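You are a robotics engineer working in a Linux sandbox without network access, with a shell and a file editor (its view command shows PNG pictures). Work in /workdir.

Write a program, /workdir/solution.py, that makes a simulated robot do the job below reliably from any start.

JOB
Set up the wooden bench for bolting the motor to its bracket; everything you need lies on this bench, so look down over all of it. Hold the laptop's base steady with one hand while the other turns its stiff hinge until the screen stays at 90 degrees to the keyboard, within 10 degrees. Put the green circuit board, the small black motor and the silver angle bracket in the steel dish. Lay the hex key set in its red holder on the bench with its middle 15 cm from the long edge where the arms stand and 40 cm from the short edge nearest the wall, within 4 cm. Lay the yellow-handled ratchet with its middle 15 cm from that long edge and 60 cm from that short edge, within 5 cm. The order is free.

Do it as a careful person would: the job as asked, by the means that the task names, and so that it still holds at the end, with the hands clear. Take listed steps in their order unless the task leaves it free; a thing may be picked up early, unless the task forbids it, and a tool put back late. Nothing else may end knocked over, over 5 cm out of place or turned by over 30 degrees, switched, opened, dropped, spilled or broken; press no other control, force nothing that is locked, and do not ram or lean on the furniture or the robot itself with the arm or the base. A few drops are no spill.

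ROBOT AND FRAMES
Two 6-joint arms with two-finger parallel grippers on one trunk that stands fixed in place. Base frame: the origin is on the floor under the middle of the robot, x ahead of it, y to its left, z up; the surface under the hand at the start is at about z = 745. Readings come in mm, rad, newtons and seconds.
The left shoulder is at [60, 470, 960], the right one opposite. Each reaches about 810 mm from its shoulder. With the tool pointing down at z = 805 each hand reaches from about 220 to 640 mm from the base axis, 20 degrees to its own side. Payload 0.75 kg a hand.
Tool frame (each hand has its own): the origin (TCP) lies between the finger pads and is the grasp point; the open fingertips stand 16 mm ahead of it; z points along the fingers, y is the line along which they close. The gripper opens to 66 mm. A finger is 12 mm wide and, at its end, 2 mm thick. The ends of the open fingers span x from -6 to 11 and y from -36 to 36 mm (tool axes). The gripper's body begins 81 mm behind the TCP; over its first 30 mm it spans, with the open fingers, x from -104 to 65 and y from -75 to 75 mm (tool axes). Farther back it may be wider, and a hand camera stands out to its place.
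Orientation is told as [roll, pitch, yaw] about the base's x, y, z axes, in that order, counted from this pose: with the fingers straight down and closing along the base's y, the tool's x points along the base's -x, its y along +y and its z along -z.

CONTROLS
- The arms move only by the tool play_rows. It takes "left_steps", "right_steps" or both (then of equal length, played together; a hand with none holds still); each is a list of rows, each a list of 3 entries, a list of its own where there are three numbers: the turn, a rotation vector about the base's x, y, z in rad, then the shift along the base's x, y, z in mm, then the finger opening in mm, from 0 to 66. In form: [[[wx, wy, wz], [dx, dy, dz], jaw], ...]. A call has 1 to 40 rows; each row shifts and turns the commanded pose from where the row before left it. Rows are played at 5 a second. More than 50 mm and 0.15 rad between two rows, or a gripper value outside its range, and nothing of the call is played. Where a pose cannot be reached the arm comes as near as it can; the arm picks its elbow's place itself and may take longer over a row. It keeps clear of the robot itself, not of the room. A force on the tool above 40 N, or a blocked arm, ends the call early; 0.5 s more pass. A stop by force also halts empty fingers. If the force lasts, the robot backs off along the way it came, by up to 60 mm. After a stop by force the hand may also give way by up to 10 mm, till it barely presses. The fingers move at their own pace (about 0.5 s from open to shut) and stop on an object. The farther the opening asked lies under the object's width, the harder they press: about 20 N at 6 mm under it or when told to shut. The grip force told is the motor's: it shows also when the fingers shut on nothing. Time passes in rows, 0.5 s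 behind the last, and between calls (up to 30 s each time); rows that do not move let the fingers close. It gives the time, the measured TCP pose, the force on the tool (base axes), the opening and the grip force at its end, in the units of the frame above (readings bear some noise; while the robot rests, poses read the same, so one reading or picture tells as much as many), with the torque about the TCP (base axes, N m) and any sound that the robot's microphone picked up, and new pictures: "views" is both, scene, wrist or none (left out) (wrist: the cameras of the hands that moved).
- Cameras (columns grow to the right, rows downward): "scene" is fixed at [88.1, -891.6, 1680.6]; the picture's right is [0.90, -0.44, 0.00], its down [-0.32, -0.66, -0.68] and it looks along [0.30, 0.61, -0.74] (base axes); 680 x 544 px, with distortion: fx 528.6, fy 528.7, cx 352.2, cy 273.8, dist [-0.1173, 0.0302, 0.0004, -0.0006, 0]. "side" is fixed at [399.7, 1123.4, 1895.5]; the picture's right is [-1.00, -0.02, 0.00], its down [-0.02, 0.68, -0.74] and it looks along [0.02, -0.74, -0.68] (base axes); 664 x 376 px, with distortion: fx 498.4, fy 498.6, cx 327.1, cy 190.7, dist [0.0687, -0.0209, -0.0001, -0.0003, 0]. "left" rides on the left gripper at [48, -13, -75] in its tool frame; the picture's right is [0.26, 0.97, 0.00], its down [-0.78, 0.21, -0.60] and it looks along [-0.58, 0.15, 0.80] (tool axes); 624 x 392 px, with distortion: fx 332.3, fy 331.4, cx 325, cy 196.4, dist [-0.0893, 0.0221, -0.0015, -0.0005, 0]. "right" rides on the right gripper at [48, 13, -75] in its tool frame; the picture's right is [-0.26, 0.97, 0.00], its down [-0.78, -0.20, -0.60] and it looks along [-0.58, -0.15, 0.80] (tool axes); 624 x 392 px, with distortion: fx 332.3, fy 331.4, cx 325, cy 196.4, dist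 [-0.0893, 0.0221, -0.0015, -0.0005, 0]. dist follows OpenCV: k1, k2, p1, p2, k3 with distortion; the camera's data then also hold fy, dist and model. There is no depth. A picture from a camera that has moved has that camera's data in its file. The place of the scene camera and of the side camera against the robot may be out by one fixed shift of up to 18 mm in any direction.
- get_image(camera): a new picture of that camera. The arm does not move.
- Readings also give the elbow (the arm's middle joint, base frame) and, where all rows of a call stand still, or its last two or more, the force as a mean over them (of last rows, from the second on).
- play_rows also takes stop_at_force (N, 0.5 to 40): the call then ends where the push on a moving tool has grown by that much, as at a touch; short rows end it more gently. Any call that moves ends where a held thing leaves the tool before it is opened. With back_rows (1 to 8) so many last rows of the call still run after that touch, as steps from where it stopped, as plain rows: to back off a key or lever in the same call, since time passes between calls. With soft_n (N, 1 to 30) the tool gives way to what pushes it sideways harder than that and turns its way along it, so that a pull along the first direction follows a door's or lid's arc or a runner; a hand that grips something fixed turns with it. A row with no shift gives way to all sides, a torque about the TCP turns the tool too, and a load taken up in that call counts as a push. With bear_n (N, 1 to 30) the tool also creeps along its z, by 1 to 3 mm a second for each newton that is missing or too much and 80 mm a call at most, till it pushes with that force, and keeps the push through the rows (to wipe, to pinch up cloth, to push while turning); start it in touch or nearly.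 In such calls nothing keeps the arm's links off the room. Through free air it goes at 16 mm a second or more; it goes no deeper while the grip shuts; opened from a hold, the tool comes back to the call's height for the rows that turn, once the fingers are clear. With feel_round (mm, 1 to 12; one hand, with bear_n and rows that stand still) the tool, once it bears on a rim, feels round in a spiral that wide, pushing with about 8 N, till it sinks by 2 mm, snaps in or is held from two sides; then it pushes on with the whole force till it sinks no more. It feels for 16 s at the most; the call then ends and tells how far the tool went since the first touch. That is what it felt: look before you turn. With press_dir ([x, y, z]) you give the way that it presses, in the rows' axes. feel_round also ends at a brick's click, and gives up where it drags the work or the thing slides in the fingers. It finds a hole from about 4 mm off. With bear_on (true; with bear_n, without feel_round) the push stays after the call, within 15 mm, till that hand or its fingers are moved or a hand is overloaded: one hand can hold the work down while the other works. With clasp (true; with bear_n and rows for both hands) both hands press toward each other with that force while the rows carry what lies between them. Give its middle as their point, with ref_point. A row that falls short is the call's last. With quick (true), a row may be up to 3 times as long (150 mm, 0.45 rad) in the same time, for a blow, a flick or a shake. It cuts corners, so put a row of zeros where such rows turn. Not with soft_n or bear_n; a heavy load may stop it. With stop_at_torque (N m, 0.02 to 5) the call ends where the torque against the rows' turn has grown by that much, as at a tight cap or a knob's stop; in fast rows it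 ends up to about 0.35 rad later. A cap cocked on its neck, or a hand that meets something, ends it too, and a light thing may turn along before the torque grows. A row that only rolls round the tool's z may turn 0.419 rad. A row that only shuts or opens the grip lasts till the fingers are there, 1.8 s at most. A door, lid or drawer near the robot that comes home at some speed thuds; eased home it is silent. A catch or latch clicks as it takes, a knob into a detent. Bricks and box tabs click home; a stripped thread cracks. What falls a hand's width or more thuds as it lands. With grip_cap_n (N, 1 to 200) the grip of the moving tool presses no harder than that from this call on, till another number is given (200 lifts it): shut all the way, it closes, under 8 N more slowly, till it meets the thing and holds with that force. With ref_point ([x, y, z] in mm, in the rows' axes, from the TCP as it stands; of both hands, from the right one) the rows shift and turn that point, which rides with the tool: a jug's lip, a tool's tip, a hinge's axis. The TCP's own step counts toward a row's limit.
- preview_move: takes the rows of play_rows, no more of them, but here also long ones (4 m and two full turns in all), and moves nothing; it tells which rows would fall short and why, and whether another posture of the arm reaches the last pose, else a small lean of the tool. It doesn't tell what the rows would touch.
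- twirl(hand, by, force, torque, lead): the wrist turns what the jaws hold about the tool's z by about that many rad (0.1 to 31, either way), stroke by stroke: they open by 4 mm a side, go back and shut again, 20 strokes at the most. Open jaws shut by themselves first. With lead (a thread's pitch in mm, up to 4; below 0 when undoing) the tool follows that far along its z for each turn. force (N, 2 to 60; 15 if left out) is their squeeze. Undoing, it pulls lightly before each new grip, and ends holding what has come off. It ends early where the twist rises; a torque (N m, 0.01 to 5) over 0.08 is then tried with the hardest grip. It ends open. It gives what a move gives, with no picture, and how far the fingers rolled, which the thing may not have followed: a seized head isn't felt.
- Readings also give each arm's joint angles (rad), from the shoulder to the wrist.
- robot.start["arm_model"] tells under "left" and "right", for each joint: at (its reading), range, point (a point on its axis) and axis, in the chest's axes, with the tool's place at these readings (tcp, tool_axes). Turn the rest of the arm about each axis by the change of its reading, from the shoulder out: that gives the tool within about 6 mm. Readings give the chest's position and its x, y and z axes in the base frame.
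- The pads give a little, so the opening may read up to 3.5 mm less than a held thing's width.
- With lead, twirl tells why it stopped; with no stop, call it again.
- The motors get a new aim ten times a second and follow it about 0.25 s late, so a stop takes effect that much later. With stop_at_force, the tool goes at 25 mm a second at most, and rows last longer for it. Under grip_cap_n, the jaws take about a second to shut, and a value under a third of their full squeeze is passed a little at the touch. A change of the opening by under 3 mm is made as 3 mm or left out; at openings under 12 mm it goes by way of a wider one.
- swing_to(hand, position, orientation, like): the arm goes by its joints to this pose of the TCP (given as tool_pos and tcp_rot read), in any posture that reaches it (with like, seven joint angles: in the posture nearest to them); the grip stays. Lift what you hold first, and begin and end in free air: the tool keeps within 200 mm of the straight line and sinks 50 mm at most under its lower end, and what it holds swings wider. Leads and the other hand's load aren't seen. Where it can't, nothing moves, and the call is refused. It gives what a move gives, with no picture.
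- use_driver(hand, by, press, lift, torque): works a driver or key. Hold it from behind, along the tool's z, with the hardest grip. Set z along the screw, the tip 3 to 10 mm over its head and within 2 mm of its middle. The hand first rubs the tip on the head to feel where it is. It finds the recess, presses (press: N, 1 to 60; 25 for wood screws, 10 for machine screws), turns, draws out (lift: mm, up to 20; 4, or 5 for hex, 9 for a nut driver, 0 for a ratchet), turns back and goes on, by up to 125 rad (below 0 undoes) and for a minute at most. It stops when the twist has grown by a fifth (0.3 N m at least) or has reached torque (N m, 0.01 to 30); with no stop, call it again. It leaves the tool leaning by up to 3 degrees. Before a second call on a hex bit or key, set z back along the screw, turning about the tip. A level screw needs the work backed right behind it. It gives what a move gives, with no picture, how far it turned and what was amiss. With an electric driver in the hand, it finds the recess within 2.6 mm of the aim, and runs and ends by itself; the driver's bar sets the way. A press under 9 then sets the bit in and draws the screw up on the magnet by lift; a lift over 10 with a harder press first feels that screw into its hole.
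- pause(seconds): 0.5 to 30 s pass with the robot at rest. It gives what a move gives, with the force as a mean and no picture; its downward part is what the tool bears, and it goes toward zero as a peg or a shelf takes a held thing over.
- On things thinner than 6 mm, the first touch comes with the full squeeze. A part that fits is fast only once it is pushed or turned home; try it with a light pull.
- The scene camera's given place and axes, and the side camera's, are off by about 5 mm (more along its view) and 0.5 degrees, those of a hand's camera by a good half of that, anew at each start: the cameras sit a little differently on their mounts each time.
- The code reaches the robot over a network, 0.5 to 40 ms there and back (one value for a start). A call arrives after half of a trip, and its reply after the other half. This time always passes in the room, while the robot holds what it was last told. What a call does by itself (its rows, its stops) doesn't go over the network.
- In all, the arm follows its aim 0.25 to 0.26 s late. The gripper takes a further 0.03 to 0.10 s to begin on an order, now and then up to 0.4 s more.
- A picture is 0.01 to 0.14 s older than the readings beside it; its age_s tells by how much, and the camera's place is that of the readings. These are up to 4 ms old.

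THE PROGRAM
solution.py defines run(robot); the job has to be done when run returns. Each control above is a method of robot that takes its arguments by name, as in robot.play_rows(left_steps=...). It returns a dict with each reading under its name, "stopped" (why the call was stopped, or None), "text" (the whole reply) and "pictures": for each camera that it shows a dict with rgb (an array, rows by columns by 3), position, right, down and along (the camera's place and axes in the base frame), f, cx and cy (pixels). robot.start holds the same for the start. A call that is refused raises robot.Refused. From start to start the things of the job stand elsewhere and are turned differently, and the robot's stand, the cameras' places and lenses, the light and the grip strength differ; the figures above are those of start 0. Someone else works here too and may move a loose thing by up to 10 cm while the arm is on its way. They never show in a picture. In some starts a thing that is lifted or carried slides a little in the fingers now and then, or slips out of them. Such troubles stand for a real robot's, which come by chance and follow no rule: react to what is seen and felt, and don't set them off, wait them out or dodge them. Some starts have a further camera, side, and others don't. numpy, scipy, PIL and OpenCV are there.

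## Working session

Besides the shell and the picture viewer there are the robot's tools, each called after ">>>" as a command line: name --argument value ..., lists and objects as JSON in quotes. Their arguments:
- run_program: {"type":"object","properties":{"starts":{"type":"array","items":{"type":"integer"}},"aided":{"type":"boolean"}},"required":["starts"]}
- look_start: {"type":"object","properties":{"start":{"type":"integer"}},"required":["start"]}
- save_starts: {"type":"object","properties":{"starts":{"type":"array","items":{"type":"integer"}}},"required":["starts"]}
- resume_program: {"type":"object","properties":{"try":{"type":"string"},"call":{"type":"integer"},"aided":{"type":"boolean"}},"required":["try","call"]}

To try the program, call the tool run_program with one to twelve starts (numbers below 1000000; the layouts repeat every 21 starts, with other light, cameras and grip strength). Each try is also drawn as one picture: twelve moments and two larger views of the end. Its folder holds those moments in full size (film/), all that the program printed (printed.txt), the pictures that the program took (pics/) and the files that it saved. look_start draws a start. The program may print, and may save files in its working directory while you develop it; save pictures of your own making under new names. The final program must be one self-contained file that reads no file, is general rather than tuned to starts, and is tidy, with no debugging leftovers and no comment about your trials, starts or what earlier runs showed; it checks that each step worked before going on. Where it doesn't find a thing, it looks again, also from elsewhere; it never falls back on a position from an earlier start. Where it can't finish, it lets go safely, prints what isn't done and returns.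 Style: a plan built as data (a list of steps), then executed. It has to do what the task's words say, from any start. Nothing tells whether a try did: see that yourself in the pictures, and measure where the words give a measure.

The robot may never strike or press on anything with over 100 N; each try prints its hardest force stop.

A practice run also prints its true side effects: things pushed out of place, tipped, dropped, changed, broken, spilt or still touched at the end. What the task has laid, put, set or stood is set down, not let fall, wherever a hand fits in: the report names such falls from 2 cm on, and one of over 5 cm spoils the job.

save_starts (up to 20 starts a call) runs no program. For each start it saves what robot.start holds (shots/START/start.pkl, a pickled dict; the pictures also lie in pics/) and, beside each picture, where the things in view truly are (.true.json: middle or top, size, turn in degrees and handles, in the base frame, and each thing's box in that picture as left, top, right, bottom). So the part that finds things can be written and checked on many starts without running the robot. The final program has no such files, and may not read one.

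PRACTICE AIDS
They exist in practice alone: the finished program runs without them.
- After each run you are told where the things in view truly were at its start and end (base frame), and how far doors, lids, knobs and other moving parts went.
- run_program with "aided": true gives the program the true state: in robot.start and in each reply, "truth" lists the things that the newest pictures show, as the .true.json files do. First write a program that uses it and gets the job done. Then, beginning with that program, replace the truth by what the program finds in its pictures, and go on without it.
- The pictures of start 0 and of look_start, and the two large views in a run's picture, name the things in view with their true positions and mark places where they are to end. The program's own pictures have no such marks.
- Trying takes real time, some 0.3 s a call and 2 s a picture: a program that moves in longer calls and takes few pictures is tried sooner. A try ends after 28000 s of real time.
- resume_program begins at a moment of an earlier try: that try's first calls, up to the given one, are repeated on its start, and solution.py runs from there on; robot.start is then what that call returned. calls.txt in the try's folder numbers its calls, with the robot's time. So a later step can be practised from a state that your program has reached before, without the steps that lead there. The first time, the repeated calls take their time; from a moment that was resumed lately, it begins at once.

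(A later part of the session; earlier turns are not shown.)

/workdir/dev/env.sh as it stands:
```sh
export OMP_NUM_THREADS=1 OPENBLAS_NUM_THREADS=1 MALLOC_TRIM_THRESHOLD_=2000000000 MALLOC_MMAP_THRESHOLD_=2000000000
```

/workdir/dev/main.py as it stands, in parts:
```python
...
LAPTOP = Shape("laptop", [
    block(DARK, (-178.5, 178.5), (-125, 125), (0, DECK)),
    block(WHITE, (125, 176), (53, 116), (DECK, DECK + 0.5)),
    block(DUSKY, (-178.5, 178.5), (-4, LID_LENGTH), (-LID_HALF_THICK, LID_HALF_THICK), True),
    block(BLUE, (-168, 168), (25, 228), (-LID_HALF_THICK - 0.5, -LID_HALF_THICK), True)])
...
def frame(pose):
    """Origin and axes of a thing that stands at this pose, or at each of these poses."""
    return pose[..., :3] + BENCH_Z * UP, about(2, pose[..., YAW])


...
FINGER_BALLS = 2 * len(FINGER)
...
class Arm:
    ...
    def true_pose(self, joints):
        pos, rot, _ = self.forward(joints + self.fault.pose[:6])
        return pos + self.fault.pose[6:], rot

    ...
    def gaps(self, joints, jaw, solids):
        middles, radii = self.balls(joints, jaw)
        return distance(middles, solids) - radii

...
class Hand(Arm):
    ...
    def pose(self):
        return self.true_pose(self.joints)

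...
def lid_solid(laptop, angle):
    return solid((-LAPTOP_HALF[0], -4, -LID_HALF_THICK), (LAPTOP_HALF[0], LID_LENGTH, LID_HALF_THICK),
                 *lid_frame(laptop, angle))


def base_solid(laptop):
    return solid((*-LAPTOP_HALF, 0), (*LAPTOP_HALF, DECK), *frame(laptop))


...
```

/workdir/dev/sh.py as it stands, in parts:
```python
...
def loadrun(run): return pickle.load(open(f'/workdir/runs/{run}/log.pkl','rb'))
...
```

```bash
cd /workdir/dev && . ./env.sh && cat > q1.py <<'EOF'
from sh import *
np.set_printoptions(suppress=True,precision=1,linewidth=200)
run,a,b=sys.argv[1],int(sys.argv[2]),int(sys.argv[3])
L,C,st=loadrun(run)
e=[e for e in L if e['n']<=a][-1]
w=e['after']; h=w.hands[0]
lap=w[LAPTOP].pose.copy(); print(lap[:2],np.degrees(lap[3:]))
for n in range(a,b+1):
    name,k,d=C[n-1]
    if name!='play_rows': continue
    q=np.delete(d['left_joint angles'],2)
    pos,rot=h.true_pose(q)
    tip=pos+16*rot[:,2]
    o,ax=frame(lap)
    loc=(tip-o)@ax
    l2=lap.copy()
    # follow the laptop with the fingertip
    push=min(0,0)
    sgn=np.sign(loc[0]); over=max(0,178.5+3-abs(loc[0])); l2[:2]+=(-sgn*over*ax[:,0])[:2]
    g=h.gaps(q,0,[lid_solid(l2,l2[4])]); gb=h.gaps(q,0,[base_solid(l2)])
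    print(n,'tip',loc,'z-axis',(rot[:,2]@ax).round(2),'lid gap %.0f ball %d/%d'%(g.min(),g.argmin(),FINGER_BALLS),'base gap %.0f ball %d'%(gb.min(),gb.argmin()),'palm-base %.0f'%gb[FINGER_BALLS:].min(),'F',np.array(d['left_force']),np.array(d['left_torque']).round(2).tolist(),'STOP' if d['stopped'] else '')
EOF
python q1.py 027_start311 53 80; python q1.py 027_start290 38 62; python q1.py 027_start311 86 97
```

```text
[639.1 299.3] [230.8 129.9]
54 tip [-203.8  -35.6   31.8] z-axis [-0.5  0.3 -0.8] lid gap 29 ball 68/54 base gap 19 ball 32 palm-base 42 F [0.2 0.4 4.4] [-0.06, 0.34, 0.09] 
55 tip [-209.2  -32.5   21.8] z-axis [-0.5  0.3 -0.8] lid gap 23 ball 68/54 base gap 15 ball 35 palm-base 29 F [-14.7   0.3   5.6] [-0.01, 0.35, 0.09] 
56 tip [-205.4  -36.2    7.4] z-axis [-0.5  0.3 -0.8] lid gap 12 ball 68/54 base gap 1 ball 38 palm-base 16 F [2.9 0.6 7.1] [-0.02, 0.34, 0.18] 
57 tip [-202.6  -40.7   10.5] z-axis [-0.5  0.3 -0.8] lid gap 11 ball 68/54 base gap 2 ball 38 palm-base 18 F [ 8.7  5.2 -4.7] [0.0, -0.4, -0.1] 
58 tip [-197.7  -43.3   12.8] z-axis [-0.5  0.3 -0.8] lid gap 11 ball 68/54 base gap 0 ball 35 palm-base 22 F [31.7  7.5 -6.4] [0.17, -0.37, -0.17] 
59 tip [-193.6  -43.3   14.2] z-axis [-0.5  0.3 -0.8] lid gap 12 ball 68/54 base gap -1 ball 35 palm-base 22 F [31.6 11.2 -4.1] [0.09, 0.13, 0.14] 
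60 tip [-187.7  -41.8   15.8] z-axis [-0.5  0.3 -0.8] lid gap 13 ball 68/54 base gap -3 ball 32 palm-base 24 F [23.2 15.3 -2.7] [0.35, -0.01, -0.01] 
61 tip [-184.1  -40.4   16.8] z-axis [-0.5  0.3 -0.8] lid gap 15 ball 68/54 base gap -3 ball 29 palm-base 24 F [25.3 17.4 -3.5] [0.16, -0.09, 0.02] 
62 tip [-178.9  -39.5   18.6] z-axis [-0.5  0.3 -0.8] lid gap 16 ball 68/54 base gap -5 ball 29 palm-base 27 F [27.9 21.5 -2.3] [0.38, 0.03, -0.01] 
63 tip [-177.6  -41.1   19.7] z-axis [-0.5  0.3 -0.8] lid gap 15 ball 68/54 base gap -4 ball 29 palm-base 26 F [-10.5   1.    2. ] [0.19, 0.22, 0.06] STOP
64 tip [-176.5  -39.1   19.9] z-axis [-0.5  0.3 -0.8] lid gap 16 ball 68/54 base gap -4 ball 2 palm-base 27 F [7.6 5.5 4.3] [0.14, -0.35, -0.14] 
65 tip [-175.8  -39.8   19.6] z-axis [-0.5  0.3 -0.8] lid gap 16 ball 68/54 base gap -4 ball 2 palm-base 26 F [35.2  8.7  4.6] [0.08, 0.01, 0.26] 
66 tip [-171.1  -40.2   19.7] z-axis [-0.5  0.3 -0.8] lid gap 17 ball 68/54 base gap -4 ball 29 palm-base 28 F [23.1 13.5  8.4] [0.01, -0.47, -0.02] 
67 tip [-171.7  -40.2   19.5] z-axis [-0.5  0.3 -0.8] lid gap 15 ball 68/54 base gap -4 ball 29 palm-base 26 F [24.6 15.7 14.3] [0.12, 0.13, 0.2] 
68 tip [-170.4  -40.    19.8] z-axis [-0.5  0.3 -0.8] lid gap 16 ball 68/54 base gap -4 ball 29 palm-base 27 F [ 3.1 24.9 14.3] [0.25, -0.75, -0.41] 
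69 tip [-171.4  -41.6   20.2] z-axis [-0.5  0.3 -0.8] lid gap 16 ball 68/54 base gap -3 ball 2 palm-base 27 F [-8.9  1.4  1. ] [0.04, 0.09, 0.01] STOP
70 tip [-170.9  -40.7   19.6] z-axis [-0.5  0.3 -0.8] lid gap 16 ball 68/54 base gap -4 ball 29 palm-base 27 F [-18.2   9.8   7.8] [0.07, -0.33, -0.25] 
71 tip [-170.3  -39.3   19.6] z-axis [-0.5  0.3 -0.8] lid gap 16 ball 68/54 base gap -4 ball 29 palm-base 26 F [ 3.6 10.8  8.9] [0.1, -0.34, -0.2] 
72 tip [-169.9  -39.4   20.1] z-axis [-0.5  0.3 -0.8] lid gap 16 ball 68/54 base gap -3 ball 29 palm-base 27 F [12.6 17.7  8.9] [0.08, -0.63, -0.3] 
73 tip [-167.4  -40.1   19.7] z-axis [-0.5  0.3 -0.8] lid gap 16 ball 68/54 base gap -4 ball 2 palm-base 27 F [22.7 18.7 10.5] [0.41, -0.34, -0.08] 
74 tip [-167.9  -41.    20.6] z-axis [-0.5  0.3 -0.8] lid gap 17 ball 68/54 base gap -3 ball 2 palm-base 28 F [-8.5  1.7  2.3] [0.09, 0.03, 0.0] STOP
75 tip [-166.7  -40.    20.3] z-axis [-0.5  0.3 -0.8] lid gap 16 ball 68/54 base gap -3 ball 2 palm-base 27 F [16.9  5.2  5.1] [0.12, -0.19, -0.04] 
76 tip [-166.9  -40.2   20.2] z-axis [-0.5  0.3 -0.8] lid gap 16 ball 68/54 base gap -3 ball 2 palm-base 27 F [16.6 11.6  4.7] [0.14, -0.72, -0.25] 
77 tip [-165.9  -40.5   20.4] z-axis [-0.5  0.3 -0.8] lid gap 17 ball 68/54 base gap -3 ball 2 palm-base 28 F [32.2 14.7  9. ] [0.03, -0.29, 0.02] 
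78 tip [-165.7  -42.3   20.6] z-axis [-0.5  0.3 -0.8] lid gap 16 ball 68/54 base gap -3 ball 2 palm-base 28 F [-10.6   2.4   0.8] [-0.07, -0.13, -0.09] STOP
79 tip [-186.2  -40.    21. ] z-axis [-0.5  0.3 -0.8] lid gap 18 ball 68/54 base gap -1 ball 29 palm-base 30 F [-22.7   1.9   5.4] [-0.01, -0.26, -0.15] 
80 tip [-183.8  -39.6   59.1] z-axis [-0.5  0.3 -0.8] lid gap 44 ball 68/54 base gap 36 ball 29 palm-base 60 F [ 3.  -0.6 -8.9] [-0.02, -0.3, -0.12] 
[641.  289.3] [230.5 130.3]
39 tip [-202.5  -36.    29.8] z-axis [-0.4  0.2 -0.9] lid gap 32 ball 75/54 base gap 17 ball 29 palm-base 52 F [6.  0.3 4.8] [-0.03, 0.33, 0.09] 
40 tip [-209.5  -33.2   22.1] z-axis [-0.4  0.2 -0.9] lid gap 22 ball 75/54 base gap 17 ball 35 palm-base 42 F [-18.3   0.3   5.7] [-0.05, 0.31, 0.07] 
41 tip [-206.3  -37.3    5.3] z-axis [-0.4  0.2 -0.9] lid gap 16 ball 75/54 base gap 4 ball 38 palm-base 26 F [-12.    3.2   5.2] [-0.16, -0.31, -0.02] 
42 tip [-203.   -40.6   10.5] z-axis [-0.4  0.2 -0.9] lid gap 21 ball 68/54 base gap 6 ball 38 palm-base 31 F [34.2  3.3 -5.2] [-0.06, 0.31, 0.11] 
43 tip [-201.3  -43.6   11.8] z-axis [-0.4  0.2 -0.9] lid gap 20 ball 68/54 base gap 5 ball 35 palm-base 32 F [-18.9   1.2   2. ] [0.0, -0.22, -0.09] STOP
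44 tip [-198.7  -41.5   12.8] z-axis [-0.4  0.2 -0.9] lid gap 21 ball 68/54 base gap 3 ball 35 palm-base 33 F [ 8.9  6.2 -6.1] [0.14, -0.41, -0.1] 
45 tip [-196.8  -42.3   14.9] z-axis [-0.4  0.2 -0.9] lid gap 22 ball 68/54 base gap 3 ball 35 palm-base 34 F [24.5  8.9 -5.9] [-0.15, -0.46, 0.03] 
46 tip [-192.8  -41.1   15.3] z-axis [-0.4  0.2 -0.9] lid gap 24 ball 68/54 base gap 1 ball 32 palm-base 35 F [28.8 12.9 -6.9] [0.17, -0.43, -0.18] 
47 tip [-189.7  -39.6   16. ] z-axis [-0.4  0.2 -0.9] lid gap 24 ball 68/54 base gap -1 ball 32 palm-base 36 F [33.1 16.3 -3.7] [0.33, 0.13, -0.02] 
48 tip [-181.3  -36.1   19. ] z-axis [-0.4  0.2 -0.9] lid gap 28 ball 68/54 base gap -4 ball 29 palm-base 38 F [35.7 17.4 -3. ] [0.04, 0.16, 0.05] 
49 tip [-171.4  -34.1   19.9] z-axis [-0.4  0.3 -0.9] lid gap 29 ball 68/54 base gap -3 ball 2 palm-base 39 F [17.5 20.5 -2.1] [0.09, -0.49, -0.17] 
50 tip [-163.9  -32.7   23.9] z-axis [-0.4  0.3 -0.9] lid gap 33 ball 68/54 base gap 1 ball 29 palm-base 42 F [-15.1   0.8   0.1] [0.03, -0.07, -0.06] STOP
51 tip [-163.2  -33.1   24.3] z-axis [-0.4  0.3 -0.9] lid gap 31 ball 68/54 base gap 1 ball 2 palm-base 41 F [35.4 -0.2 -2.4] [0.02, 0.09, 0.15] 
52 tip [-160.9  -35.3   24.3] z-axis [-0.4  0.3 -0.9] lid gap 31 ball 68/54 base gap 2 ball 2 palm-base 42 F [36.6  3.5  5.9] [0.35, 0.0, 0.1] 
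53 tip [-156.6  -37.9   23.7] z-axis [-0.4  0.3 -0.9] lid gap 30 ball 68/54 base gap 1 ball 2 palm-base 43 F [13.5 12.2  9.7] [0.19, -0.87, -0.26] 
54 tip [-156.7  -37.    23.2] z-axis [-0.4  0.3 -0.9] lid gap 28 ball 68/54 base gap 0 ball 29 palm-base 40 F [25.2 12.3 20.5] [0.15, 0.25, 0.23] 
55 tip [-156.9  -37.1   24.3] z-axis [-0.4  0.3 -0.9] lid gap 29 ball 68/54 base gap 2 ball 29 palm-base 42 F [12.1 19.3 19.3] [0.46, -0.68, -0.36] 
56 tip [-158.3  -38.9   24.1] z-axis [-0.4  0.3 -0.9] lid gap 28 ball 68/54 base gap 1 ball 29 palm-base 42 F [-2.5 -0.2 -0.3] [0.19, 0.23, 0.09] STOP
57 tip [-157.7  -37.1   24.7] z-axis [-0.4  0.3 -0.9] lid gap 30 ball 68/54 base gap 2 ball 29 palm-base 43 F [-4.3  6.6  7.8] [0.16, 0.03, -0.02] 
58 tip [-157.5  -37.    24. ] z-axis [-0.4  0.3 -0.9] lid gap 30 ball 68/54 base gap 1 ball 2 palm-base 42 F [ 6.3 11.8 10.8] [0.08, -0.61, -0.19] 
59 tip [-157.4  -37.8   24.8] z-axis [-0.4  0.3 -0.9] lid gap 30 ball 68/54 base gap 2 ball 2 palm-base 43 F [-4.8  1.7 -0.3] [0.16, 0.15, 0.06] STOP
60 tip [-178.3  -37.    23.5] z-axis [-0.4  0.2 -0.9] lid gap 32 ball 68/54 base gap 1 ball 2 palm-base 45 F [-26.6   1.6   4.8] [0.01, -0.31, -0.09] 
61 tip [-178.4  -37.3   63.4] z-axis [-0.4  0.2 -0.9] lid gap 59 ball 68/54 base gap 41 ball 29 palm-base 60 F [ 0.3  0.9 -8.3] [0.04, -0.31, -0.06] 
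[622.1 278.5] [231.3 135. ]
87 tip [-207.1  -35.4   36.3] z-axis [-0.4  0.3 -0.9] lid gap 43 ball 68/54 base gap 25 ball 29 palm-base 57 F [-18.2   2.1   4.1] [-0.02, 0.34, 0.1] 
88 tip [-206.7  -34.8   18.2] z-axis [-0.4  0.3 -0.9] lid gap 30 ball 68/54 base gap 13 ball 35 palm-base 38 F [-11.4   1.7   5.1] [-0.06, 0.34, 0.1] 
89 tip [-206.   -34.8    5.5] z-axis [-0.4  0.3 -0.9] lid gap 22 ball 68/54 base gap 4 ball 38 palm-base 27 F [-25.2   1.1   5.5] [0.08, 0.02, 0.04] 
90 tip [-202.4  -40.8    8.3] z-axis [-0.4  0.2 -0.9] lid gap 20 ball 68/54 base gap 3 ball 38 palm-base 29 F [32.2  2.6 -5.8] [-0.05, 0.21, 0.18] 
91 tip [-199.   -42.6   11.9] z-axis [-0.4  0.2 -0.9] lid gap 21 ball 68/54 base gap 3 ball 35 palm-base 32 F [26.8  7.1 -5.9] [0.06, -0.14, 0.03] 
92 tip [-193.6  -41.9   12.9] z-axis [-0.4  0.3 -0.9] lid gap 22 ball 68/54 base gap 0 ball 35 palm-base 33 F [22.2 11.8 -4.6] [0.22, -0.49, -0.16] 
93 tip [-183.1  -38.2   15.8] z-axis [-0.4  0.2 -0.9] lid gap 27 ball 68/54 base gap -4 ball 29 palm-base 36 F [27.7 13.5 -3.2] [-0.04, -0.23, -0.05] 
94 tip [-171.7  -34.8   18.8] z-axis [-0.4  0.3 -0.9] lid gap 30 ball 68/54 base gap -4 ball 29 palm-base 38 F [32.  10.9 -3.3] [0.12, 0.12, 0.16] 
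95 tip [-159.   -32.2   22.2] z-axis [-0.4  0.3 -0.9] lid gap 33 ball 68/54 base gap -0 ball 2 palm-base 41 F [31.  10.9 -2.2] [0.15, 0.04, 0.12] 
96 tip [-128.7  -20.8   23.8] z-axis [-0.4  0.3 -0.9] lid gap 41 ball 68/54 base gap 1 ball 29 palm-base 43 F [15.3  3.2  3. ] [-0.03, -0.21, -0.12] 
97 tip [-150.3  -22.7   25.4] z-axis [-0.4  0.2 -0.9] lid gap 45 ball 68/54 base gap 3 ball 2 palm-base 47 F [-23.9   2.7   4.5] [0.0, -0.28, -0.13] 
```

>>> run_program --starts '[301,302,303,304,305,306,307,308,309,310,312,313]' --aided false

```text
start 301: the program ran to its end; ended at 510 s after 175 calls; force stops 0; side effects: none; picture: runs/031_start301/film.png
truly, at the start (base frame, mm): laptop middle [630.0, -130.0, 754.0], turned -90.0 degrees; laptop lid middle [433.0, -130.0, 857.0], turned to 130.3 degrees (shut 0.0, open 135.0); driver board middle [252.0, -52.0, 754.0], turned 36.0 degrees; steel parts dish middle [538.0, 217.0, 767.0], turned -126.0 degrees; stepper motor middle [364.0, -269.0, 774.0], turned 94.0 degrees; angle bracket middle [393.0, -179.0, 760.0], turned 128.0 degrees; hex key set middle [290.0, 147.0, 759.0], turned -101.0 degrees; packing bench top [525.0, -125.0, 745.0], turned -90.0 degrees; ratchet middle [435.0, -386.0, 761.0], turned 151.0 degrees
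truly, at the end (base frame, mm): laptop middle [630.0, -130.0, 754.0], turned -90.0 degrees; laptop lid middle [508.0, -130.0, 886.0], turned to 90.5 degrees (shut 0.0, open 135.0); driver board middle [532.0, 202.0, 758.0], turned 151.0 degrees; steel parts dish middle [536.0, 211.0, 767.0], turned -125.0 degrees; stepper motor middle [553.0, 233.0, 779.0], turned -29.0 degrees; angle bracket middle [537.0, 198.0, 782.0], turned 150.0 degrees; hex key set middle [360.0, -15.0, 759.0], turned -60.0 degrees; packing bench top [525.0, -125.0, 745.0], turned -90.0 degrees; ratchet middle [357.0, -198.0, 761.0], turned -46.0 degrees
truly, parts that move: laptop lid turns from 0 (shut) to 135 (open) degrees: 130.3 at the start, 90.5 to 130.5 on the way, 90.5 at the end; laptop power button slides from 0 (shut) to 2 (open) mm: -0 at the start, -0 to -0 on the way, -0 at the end

start 302: the program ran to its end; ended at 634 s after 218 calls; force stops 0; side effects: none; picture: runs/031_start302/film.png
truly, at the start (base frame, mm): laptop middle [702.0, -234.0, 754.0], turned -93.0 degrees; laptop lid middle [506.0, -223.0, 857.0], turned to 130.3 degrees (shut 0.0, open 135.0); driver board middle [418.0, -27.0, 754.0], turned 92.0 degrees; steel parts dish middle [430.0, 197.0, 767.0], turned -10.0 degrees; stepper motor middle [479.0, -345.0, 774.0], turned 59.0 degrees; angle bracket middle [354.0, -226.0, 760.0], turned 48.0 degrees; hex key set middle [289.0, 110.0, 759.0], turned 111.0 degrees; ratchet middle [299.0, -422.0, 761.0], turned -56.0 degrees
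truly, at the end (base frame, mm): laptop middle [702.0, -234.0, 754.0], turned -93.0 degrees; laptop lid middle [580.0, -227.0, 886.0], turned to 90.7 degrees (shut 0.0, open 135.0); driver board middle [419.0, 203.0, 758.0], turned 61.0 degrees; steel parts dish middle [429.0, 199.0, 767.0], turned -10.0 degrees; stepper motor middle [452.0, 182.0, 779.0], turned -119.0 degrees; angle bracket middle [417.0, 197.0, 782.0], turned 62.0 degrees; hex key set middle [355.0, -49.0, 759.0], turned 105.0 degrees; packing bench top [525.0, -175.0, 745.0], turned -90.0 degrees; ratchet middle [350.0, -254.0, 761.0], turned -44.0 degrees
truly, parts that move: laptop lid turns from 0 (shut) to 135 (open) degrees: 130.3 at the start, 90.7 to 130.5 on the way, 90.7 at the end
lay the hex key set at its place: what the left hand held has slipped
lay the ratchet at its place: the ratchet lies otherwise than planned
lay the ratchet at its place: what the right hand held has slipped

start 303: the program ran to its end; ended at 451 s after 136 calls; force stops 0; side effects: none; picture: runs/031_start303/film.png
truly, at the start (base frame, mm): laptop middle [647.0, 103.0, 754.0], turned -8.0 degrees; laptop lid middle [621.0, -92.0, 857.0], turned to 130.3 degrees (shut 0.0, open 135.0); driver board middle [293.0, 289.0, 754.0], turned -25.0 degrees; steel parts dish middle [461.0, 428.0, 767.0], turned 164.0 degrees; stepper motor middle [270.0, -109.0, 774.0], turned -16.0 degrees; angle bracket middle [225.0, 86.0, 760.0], turned 166.0 degrees; hex key set middle [286.0, 430.0, 759.0], turned -97.0 degrees; packing bench top [475.0, 75.0, 745.0], turned -90.0 degrees; ratchet middle [488.0, -273.0, 761.0], turned 3.0 degrees
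truly, at the end (base frame, mm): laptop middle [647.0, 103.0, 754.0], turned -8.0 degrees; laptop lid middle [631.0, -18.0, 886.0], turned to 90.4 degrees (shut 0.0, open 135.0); driver board middle [454.0, 423.0, 758.0], turned -133.0 degrees; steel parts dish middle [460.0, 420.0, 767.0], turned 168.0 degrees; stepper motor middle [482.0, 398.0, 779.0], turned -131.0 degrees; angle bracket middle [433.0, 413.0, 780.0], turned 43.0 degrees; hex key set middle [301.0, 193.0, 759.0], turned 74.0 degrees; packing bench top [475.0, 75.0, 745.0], turned -90.0 degrees; ratchet middle [301.0, 6.0, 761.0], turned 60.0 degrees
truly, parts that move: laptop lid turns from 0 (shut) to 135 (open) degrees: 130.3 at the start, 90.4 to 130.6 on the way, 90.4 at the end; laptop power button slides from 0 (shut) to 2 (open) mm: -0 at the start, -0 to -0 on the way, -0 at the end

start 304: the program ran to its end; ended at 517 s after 171 calls; force stops 0; side effects: none; picture: runs/031_start304/film.png
truly, at the start (base frame, mm): laptop middle [606.0, -92.0, 754.0], turned -174.0 degrees; laptop lid middle [587.0, 104.0, 857.0], turned to 130.3 degrees (shut 0.0, open 135.0); driver board middle [223.0, -11.0, 754.0], turned -136.0 degrees; steel parts dish middle [461.0, 178.0, 767.0], turned -89.0 degrees; stepper motor middle [225.0, -223.0, 774.0], turned -35.0 degrees; angle bracket middle [360.0, -81.0, 760.0], turned -163.0 degrees; hex key set middle [254.0, 214.0, 759.0], turned -17.0 degrees; packing bench top [475.0, -125.0, 745.0], turned -90.0 degrees; ratchet middle [281.0, -356.0, 761.0], turned -36.0 degrees
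truly, at the end (base frame, mm): laptop middle [606.0, -92.0, 754.0], turned -174.0 degrees; laptop lid middle [594.0, 30.0, 886.0], turned to 90.7 degrees (shut 0.0, open 135.0); driver board middle [475.0, 174.0, 760.0], turned -90.0 degrees; steel parts dish middle [463.0, 175.0, 767.0], turned -89.0 degrees; stepper motor middle [434.0, 172.0, 779.0], turned -92.0 degrees; angle bracket middle [478.0, 171.0, 784.0], turned -93.0 degrees; hex key set middle [305.0, -8.0, 759.0], turned 90.0 degrees; packing bench top [475.0, -125.0, 745.0], turned -90.0 degrees; ratchet middle [299.0, -203.0, 761.0], turned 120.0 degrees
truly, parts that move: laptop lid turns from 0 (shut) to 135 (open) degrees: 130.3 at the start, 90.7 to 130.7 on the way, 90.7 at the end; laptop power button slides from 0 (shut) to 2 (open) mm: -0 at the start, -0 to -0 on the way, -0 at the end

start 305: the program ran to its end; ended at 530 s after 179 calls; force stops 0; side effects: none; picture: runs/031_start305/film.png
truly, at the start (base frame, mm): laptop middle [612.0, -245.0, 754.0], turned -87.0 degrees; laptop lid middle [415.0, -254.0, 857.0], turned to 130.3 degrees (shut 0.0, open 135.0); driver board middle [310.0, -30.0, 754.0], turned -83.0 degrees; steel parts dish middle [418.0, 280.0, 767.0], turned -170.0 degrees; stepper motor middle [385.0, -174.0, 774.0], turned -113.0 degrees; angle bracket middle [395.0, -84.0, 760.0], turned -139.0 degrees; hex key set middle [317.0, 124.0, 759.0], turned -109.0 degrees; packing bench top [475.0, -125.0, 745.0], turned -90.0 degrees; ratchet middle [306.0, -402.0, 761.0], turned -30.0 degrees
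truly, at the end (base frame, mm): laptop middle [612.0, -245.0, 754.0], turned -87.0 degrees; laptop lid middle [492.0, -251.0, 887.0], turned to 89.5 degrees (shut 0.0, open 135.0); driver board middle [419.0, 290.0, 758.0], turned 0.0 degrees; steel parts dish middle [419.0, 279.0, 767.0], turned -170.0 degrees; stepper motor middle [421.0, 251.0, 780.0], turned -180.0 degrees; angle bracket middle [422.0, 297.0, 782.0], turned 89.0 degrees; hex key set middle [304.0, -4.0, 759.0], turned -89.0 degrees; packing bench top [475.0, -125.0, 745.0], turned -90.0 degrees; ratchet middle [305.0, -199.0, 761.0], turned 61.0 degrees
truly, parts that move: laptop lid turns from 0 (shut) to 135 (open) degrees: 130.3 at the start, 89.5 to 130.7 on the way, 89.5 at the end; laptop power button slides from 0 (shut) to 2 (open) mm: -0 at the start, -0 to -0 on the way, -0 at the end

start 306: the program ran to its end; ended at 589 s after 193 calls; force stops 0; side effects: none; picture: runs/031_start306/film.png
truly, at the start (base frame, mm): laptop middle [668.0, -111.0, 754.0], turned -4.0 degrees; laptop lid middle [654.0, -307.0, 857.0], turned to 130.3 degrees (shut 0.0, open 135.0); driver board middle [297.0, 40.0, 754.0], turned -2.0 degrees; steel parts dish middle [484.0, 144.0, 767.0], turned -123.0 degrees; stepper motor middle [214.0, -81.0, 774.0], turned -6.0 degrees; angle bracket middle [399.0, -101.0, 760.0], turned -116.0 degrees; hex key set middle [313.0, 181.0, 759.0], turned 111.0 degrees; packing bench top [475.0, -25.0, 745.0], turned -90.0 degrees; ratchet middle [257.0, -375.0, 761.0], turned -109.0 degrees
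truly, at the end (base frame, mm): laptop middle [668.0, -111.0, 754.0], turned -4.0 degrees; laptop lid middle [660.0, -226.0, 886.0], turned to 87.3 degrees (shut 0.0, open 135.0); driver board middle [476.0, 136.0, 760.0], turned -51.0 degrees; steel parts dish middle [487.0, 145.0, 767.0], turned -126.0 degrees; stepper motor middle [512.0, 156.0, 779.0], turned 43.0 degrees; angle bracket middle [480.0, 129.0, 784.0], turned 43.0 degrees; hex key set middle [305.0, 93.0, 759.0], turned 90.0 degrees; packing bench top [475.0, -25.0, 745.0], turned -90.0 degrees; ratchet middle [302.0, -103.0, 761.0], turned 120.0 degrees
truly, parts that move: laptop lid turns from 0 (shut) to 135 (open) degrees: 130.3 at the start, 87.3 to 130.6 on the way, 87.3 at the end; laptop power button slides from 0 (shut) to 2 (open) mm: -0 at the start, -0 to -0 on the way, -0 at the end
put the motor in the dish: the motor is not to be seen in the dish

start 307: the program ran to its end; ended at 504 s after 176 calls; force stops 1, the hardest at 40 N; side effects: none; picture: runs/031_start307/film.png
truly, at the start (base frame, mm): laptop middle [670.0, -123.0, 754.0], turned -180.0 degrees; laptop lid middle [669.0, 74.0, 857.0], turned to 130.3 degrees (shut 0.0, open 135.0); driver board middle [380.0, -45.0, 754.0], turned -33.0 degrees; steel parts dish middle [497.0, 333.0, 767.0], turned 29.0 degrees; stepper motor middle [425.0, -254.0, 774.0], turned -109.0 degrees; angle bracket middle [371.0, -160.0, 760.0], turned 53.0 degrees; hex key set middle [296.0, 308.0, 759.0], turned -52.0 degrees; packing bench top [525.0, -75.0, 745.0], turned -90.0 degrees; ratchet middle [406.0, -389.0, 761.0], turned 172.0 degrees
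truly, at the end (base frame, mm): laptop middle [670.0, -123.0, 754.0], turned -180.0 degrees; laptop lid middle [670.0, -2.0, 886.0], turned to 89.9 degrees (shut 0.0, open 135.0); driver board middle [492.0, 332.0, 758.0], turned 89.0 degrees; steel parts dish middle [500.0, 332.0, 767.0], turned 30.0 degrees; stepper motor middle [528.0, 331.0, 780.0], turned -90.0 degrees; angle bracket middle [482.0, 334.0, 782.0], turned 180.0 degrees; hex key set middle [351.0, 41.0, 759.0], turned -120.0 degrees; packing bench top [525.0, -75.0, 745.0], turned -90.0 degrees; ratchet middle [354.0, -153.0, 761.0], turned -120.0 degrees
truly, parts that move: laptop lid turns from 0 (shut) to 135 (open) degrees: 130.3 at the start, 89.9 to 130.6 on the way, 89.9 at the end; laptop power button slides from 0 (shut) to 2 (open) mm: -0 at the start, -0 to -0 on the way, -0 at the end

start 308: the program ran to its end; ended at 556 s after 177 calls; force stops 0; side effects: none; picture: runs/031_start308/film.png
truly, at the start (base frame, mm): laptop middle [647.0, -150.0, 754.0], turned 164.0 degrees; laptop lid middle [700.0, 39.0, 857.0], turned to 130.3 degrees (shut 0.0, open 135.0); driver board middle [374.0, -22.0, 754.0], turned -23.0 degrees; steel parts dish middle [466.0, 281.0, 767.0], turned 49.0 degrees; stepper motor middle [362.0, -281.0, 774.0], turned 150.0 degrees; angle bracket middle [277.0, -66.0, 760.0], turned -110.0 degrees; hex key set middle [241.0, 354.0, 759.0], turned 70.0 degrees; packing bench top [475.0, -75.0, 745.0], turned -90.0 degrees; ratchet middle [348.0, -497.0, 761.0], turned 82.0 degrees
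truly, at the end (base frame, mm): laptop middle [647.0, -150.0, 754.0], turned 164.0 degrees; laptop lid middle [680.0, -31.0, 886.0], turned to 91.1 degrees (shut 0.0, open 135.0); driver board middle [458.0, 290.0, 758.0], turned -136.0 degrees; steel parts dish middle [465.0, 283.0, 767.0], turned 48.0 degrees; stepper motor middle [487.0, 264.0, 779.0], turned 44.0 degrees; angle bracket middle [459.0, 293.0, 782.0], turned 44.0 degrees; hex key set middle [304.0, 46.0, 759.0], turned 60.0 degrees; packing bench top [475.0, -75.0, 745.0], turned -90.0 degrees; ratchet middle [297.0, -149.0, 761.0], turned -59.0 degrees
truly, parts that move: laptop lid turns from 0 (shut) to 135 (open) degrees: 130.3 at the start, 91.1 to 130.7 on the way, 91.1 at the end; laptop power button slides from 0 (shut) to 2 (open) mm: -0 at the start, -0 to -0 on the way, -0 at the end
put the motor in the dish: the motor lies otherwise than planned
put the motor in the dish: the motor lies otherwise than planned
lay the hex key set at its place: what the left hand held has slipped

start 309: the program ran to its end; ended at 457 s after 159 calls; force stops 0; side effects: none; picture: runs/031_start309/film.png
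truly, at the start (base frame, mm): laptop middle [687.0, -221.0, 754.0], turned -91.0 degrees; laptop lid middle [490.0, -217.0, 857.0], turned to 130.3 degrees (shut 0.0, open 135.0); driver board middle [490.0, -123.0, 754.0], turned -77.0 degrees; steel parts dish middle [592.0, 113.0, 767.0], turned -5.0 degrees; stepper motor middle [343.0, -184.0, 774.0], turned -77.0 degrees; angle bracket middle [375.0, -18.0, 760.0], turned 22.0 degrees; hex key set middle [228.0, 27.0, 759.0], turned -76.0 degrees; packing bench top [525.0, -175.0, 745.0], turned -90.0 degrees; ratchet middle [406.0, -514.0, 761.0], turned 38.0 degrees
truly, at the end (base frame, mm): laptop middle [687.0, -221.0, 754.0], turned -91.0 degrees; laptop lid middle [564.0, -219.0, 886.0], turned to 91.0 degrees (shut 0.0, open 135.0); driver board middle [594.0, 125.0, 758.0], turned -82.0 degrees; steel parts dish middle [583.0, 124.0, 767.0], turned -1.0 degrees; stepper motor middle [555.0, 128.0, 779.0], turned -83.0 degrees; angle bracket middle [601.0, 126.0, 782.0], turned 6.0 degrees; hex key set middle [352.0, -47.0, 759.0], turned -86.0 degrees; packing bench top [525.0, -175.0, 745.0], turned -90.0 degrees; ratchet middle [354.0, -242.0, 761.0], turned -46.0 degrees
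truly, parts that move: laptop lid turns from 0 (shut) to 135 (open) degrees: 130.3 at the start, 91 to 130.5 on the way, 91 at the end; laptop power button slides from 0 (shut) to 2 (open) mm: -0 at the start, -0 to -0 on the way, -0 at the end
put the circuit board in the dish: the circuit board lies otherwise than planned

start 310: the program ran to its end; ended at 544 s after 186 calls; force stops 0; side effects: none; picture: runs/031_start310/film.png
truly, at the start (base frame, mm): laptop middle [634.0, -66.0, 754.0], turned -8.0 degrees; laptop lid middle [608.0, -261.0, 857.0], turned to 130.3 degrees (shut 0.0, open 135.0); driver board middle [356.0, 105.0, 754.0], turned -30.0 degrees; steel parts dish middle [441.0, 320.0, 767.0], turned 70.0 degrees; stepper motor middle [286.0, -231.0, 774.0], turned 8.0 degrees; angle bracket middle [252.0, 11.0, 760.0], turned -10.0 degrees; hex key set middle [252.0, 293.0, 759.0], turned -114.0 degrees; packing bench top [475.0, -25.0, 745.0], turned -90.0 degrees; ratchet middle [438.0, -414.0, 761.0], turned 121.0 degrees; laptop power button middle [472.0, -145.0, 764.0], slid to -0.0 (shut 0.0, open 2.0)
truly, at the end (base frame, mm): laptop middle [634.0, -66.0, 754.0], turned -8.0 degrees; laptop lid middle [618.0, -185.0, 887.0], turned to 89.3 degrees (shut 0.0, open 135.0); driver board middle [445.0, 310.0, 758.0], turned -2.0 degrees; steel parts dish middle [443.0, 306.0, 767.0], turned 71.0 degrees; stepper motor middle [443.0, 275.0, 779.0], turned 179.0 degrees; angle bracket middle [437.0, 337.0, 777.0], turned -91.0 degrees; hex key set middle [302.0, 102.0, 759.0], turned -151.0 degrees; packing bench top [475.0, -25.0, 745.0], turned -90.0 degrees; ratchet middle [306.0, -99.0, 761.0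], turned 75.0 degrees
truly, parts that move: laptop lid turns from 0 (shut) to 135 (open) degrees: 130.3 at the start, 89.3 to 130.7 on the way, 89.3 at the end; laptop power button slides from 0 (shut) to 2 (open) mm: -0 at the start, -0 to -0 on the way, -0 at the end
lay the hex key set at its place: what the left hand held has slipped

start 312: the program ran to its end; ended at 411 s after 132 calls; force stops 0; side effects: none; picture: runs/031_start312/film.png
truly, at the start (base frame, mm): laptop middle [646.0, -160.0, 754.0], turned -82.0 degrees; laptop lid middle [451.0, -187.0, 857.0], turned to 130.3 degrees (shut 0.0, open 135.0); driver board middle [368.0, -15.0, 754.0], turned 27.0 degrees; steel parts dish middle [443.0, 271.0, 767.0], turned -123.0 degrees; stepper motor middle [313.0, -101.0, 774.0], turned 20.0 degrees; angle bracket middle [382.0, -103.0, 760.0], turned -53.0 degrees; hex key set middle [289.0, 177.0, 759.0], turned -91.0 degrees; ratchet middle [320.0, -318.0, 761.0], turned 5.0 degrees
truly, at the end (base frame, mm): laptop middle [646.0, -160.0, 754.0], turned -82.0 degrees; laptop lid middle [520.0, -178.0, 886.0], turned to 93.2 degrees (shut 0.0, open 135.0); driver board middle [442.0, 255.0, 760.0], turned 151.0 degrees; steel parts dish middle [445.0, 266.0, 767.0], turned -125.0 degrees; stepper motor middle [466.0, 284.0, 779.0], turned 151.0 degrees; angle bracket middle [450.0, 245.0, 784.0], turned 61.0 degrees; hex key set middle [304.0, -4.0, 759.0], turned -89.0 degrees; packing bench top [475.0, -125.0, 745.0], turned -90.0 degrees; ratchet middle [303.0, -204.0, 761.0], turned -60.0 degrees
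truly, parts that move: laptop lid turns from 0 (shut) to 135 (open) degrees: 130.3 at the start, 93.2 to 130.5 on the way, 93.2 at the end; laptop power button slides from 0 (shut) to 2 (open) mm: -0 at the start, -0 to -0 on the way, -0 at the end

start 313: the program ran to its end; ended at 571 s after 202 calls; force stops 0; side effects: none; picture: runs/031_start313/film.png
truly, at the start (base frame, mm): laptop middle [630.0, -130.0, 754.0], turned -90.0 degrees; laptop lid middle [433.0, -130.0, 857.0], turned to 130.3 degrees (shut 0.0, open 135.0); driver board middle [255.0, -15.0, 754.0], turned -142.0 degrees; steel parts dish middle [436.0, 175.0, 767.0], turned 72.0 degrees; stepper motor middle [288.0, -230.0, 774.0], turned -68.0 degrees; angle bracket middle [455.0, 2.0, 760.0], turned 9.0 degrees; hex key set middle [247.0, 189.0, 759.0], turned 111.0 degrees; packing bench top [525.0, -125.0, 745.0], turned -90.0 degrees; ratchet middle [340.0, -420.0, 761.0], turned -98.0 degrees
truly, at the end (base frame, mm): laptop middle [630.0, -130.0, 754.0], turned -90.0 degrees; laptop lid middle [508.0, -130.0, 886.0], turned to 90.5 degrees (shut 0.0, open 135.0); driver board middle [453.0, 172.0, 759.0], turned -89.0 degrees; steel parts dish middle [442.0, 171.0, 767.0], turned 73.0 degrees; stepper motor middle [414.0, 168.0, 779.0], turned -93.0 degrees; angle bracket middle [452.0, 169.0, 783.0], turned -91.0 degrees; hex key set middle [354.0, -5.0, 759.0], turned 134.0 degrees; packing bench top [525.0, -125.0, 745.0], turned -90.0 degrees; ratchet middle [351.0, -203.0, 761.0], turned -61.0 degrees
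truly, parts that move: laptop lid turns from 0 (shut) to 135 (open) degrees: 130.3 at the start, 90.5 to 130.5 on the way, 90.5 at the end; laptop power button slides from 0 (shut) to 2 (open) mm: -0 at the start, -0 to -0 on the way, -0 at the end
put the motor in the dish: the motor lies otherwise than planned
put the motor in the dish: the motor lies otherwise than planned
put the angle bracket in the dish: the angle bracket lies otherwise than planned
lay the hex key set at its place: what the left hand held has slipped
```

```bash
cd /workdir && . dev/env.sh && ls runs/031_start306/pics | grep png | tr '\n' ' '; echo; ls runs/030_start353/pics | grep png | tr '\n' ' '
```

```text
000_left.png 000_right.png 000_scene.png 000_side.png 004_scene.png 005_side.png 006_scene.png 007_side.png 010_left.png 014_right.png 018_scene.png 019_side.png 020_left.png 028_right.png 031_scene.png 032_side.png 035_scene.png 036_side.png 044_scene.png 045_side.png 048_left.png 050_left.png 058_left.png 067_left.png 071_right.png 073_right.png 089_right.png 093_left.png 095_left.png 103_left.png 111_left.png 114_scene.png 115_side.png 117_left.png 120_right.png 124_left.png 127_right.png 131_left.png 134_right.png 136_right.png 152_right.png 155_left.png 157_left.png 165_left.png 173_left.png 176_left.png 178_left.png 193_left.png 196_right.png 198_right.png 215_right.png 217_scene.png 218_side.png 219_scene.png 220_side.png 221_scene.png 222_side.png 
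000_left.png 000_right.png 000_scene.png 000_side.png 004_scene.png 005_side.png 006_scene.png 007_side.png 010_left.png 014_right.png 018_left.png 021_left.png 040_left.png 043_left.png 045_left.png 062_left.png 065_scene.png 066_side.png 067_left.png 095_scene.png 096_side.png 099_scene.png 100_side.png 101_left.png 117_scene.png 118_side.png 122_scene.png 123_side.png 124_right.png 130_left.png 133_scene.png 134_side.png 141_scene.png 142_side.png 146_scene.png 147_side.png 148_left.png 162_scene.png 163_side.png 166_left.png 168_left.png 175_left.png 184_left.png 186_left.png 188_left.png 197_left.png 205_left.png 207_scene.png 208_side.png 210_left.png 213_right.png 216_left.png 220_right.png 223_left.png 225_left.png 227_left.png 235_left.png 244_left.png 246_left.png 248_left.png 264_left.png 268_scene.png 269_side.png 270_right.png 284_scene.png 285_side.png 287_right.png 289_right.png 305_right.png 307_scene.png 308_side.png 309_scene.png 310_side.png 311_scene.png 312_side.png 
```

View /workdir/runs/031_start306/film.png

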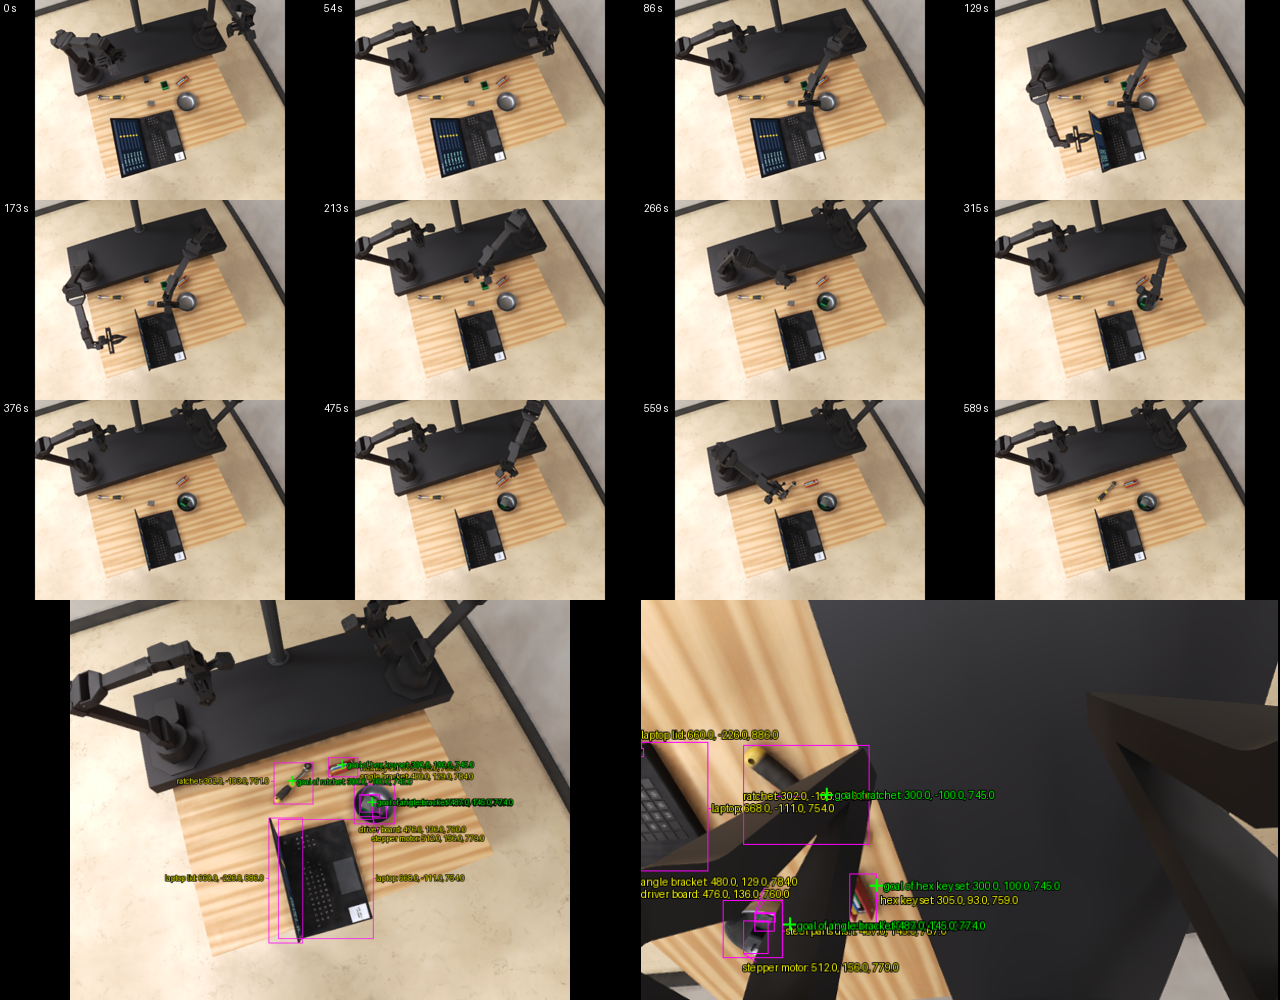

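```bash
cd /workdir && . dev/env.sh && python - <<'EOF'
from PIL import Image
fs=['runs/031_start306/pics/111_left.png','runs/031_start306/pics/131_left.png','runs/031_start306/pics/173_left.png','runs/030_start353/pics/205_left.png','runs/030_start353/pics/223_left.png','runs/030_start353/pics/244_left.png']
ims=[Image.open(f).convert('RGB') for f in fs]
W=624;H=392
m=Image.new('RGB',(W*3,H*2))
for i,im in enumerate(ims):
    m.paste(im,((i%3)*W,(i//3)*H))
m.save('dev/m.png')
EOF
```

```text
(no output)
```

View /workdir/dev/m.png

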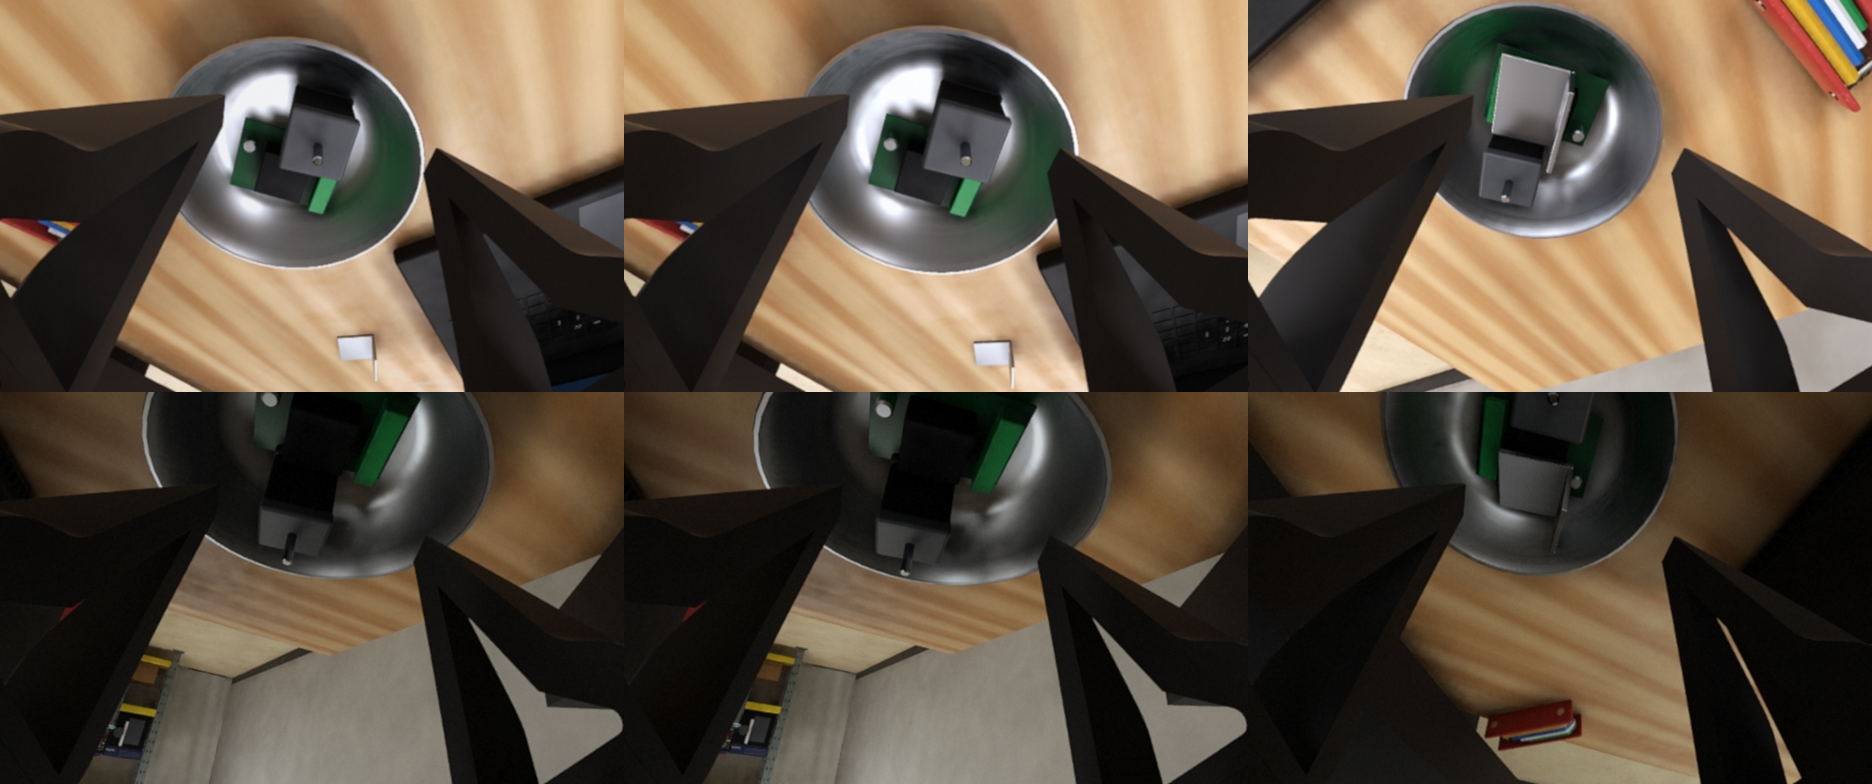

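```bash
cd /workdir && for d in runs/03*; do [ -f $d/pics/000_side.png ] || echo "no side: $d"; done; ls -d runs/* | wc -l; n=0; for d in runs/*; do [ -f $d/pics/000_scene.png ] && { [ -f $d/pics/000_side.png ] || { echo "no side: $d"; }; }; done | head; ls shots | wc -l; for d in shots/*; do ls $d/pics 2>/dev/null | grep -q side || echo "no side $d"; done | head
```

```text
124
120
```

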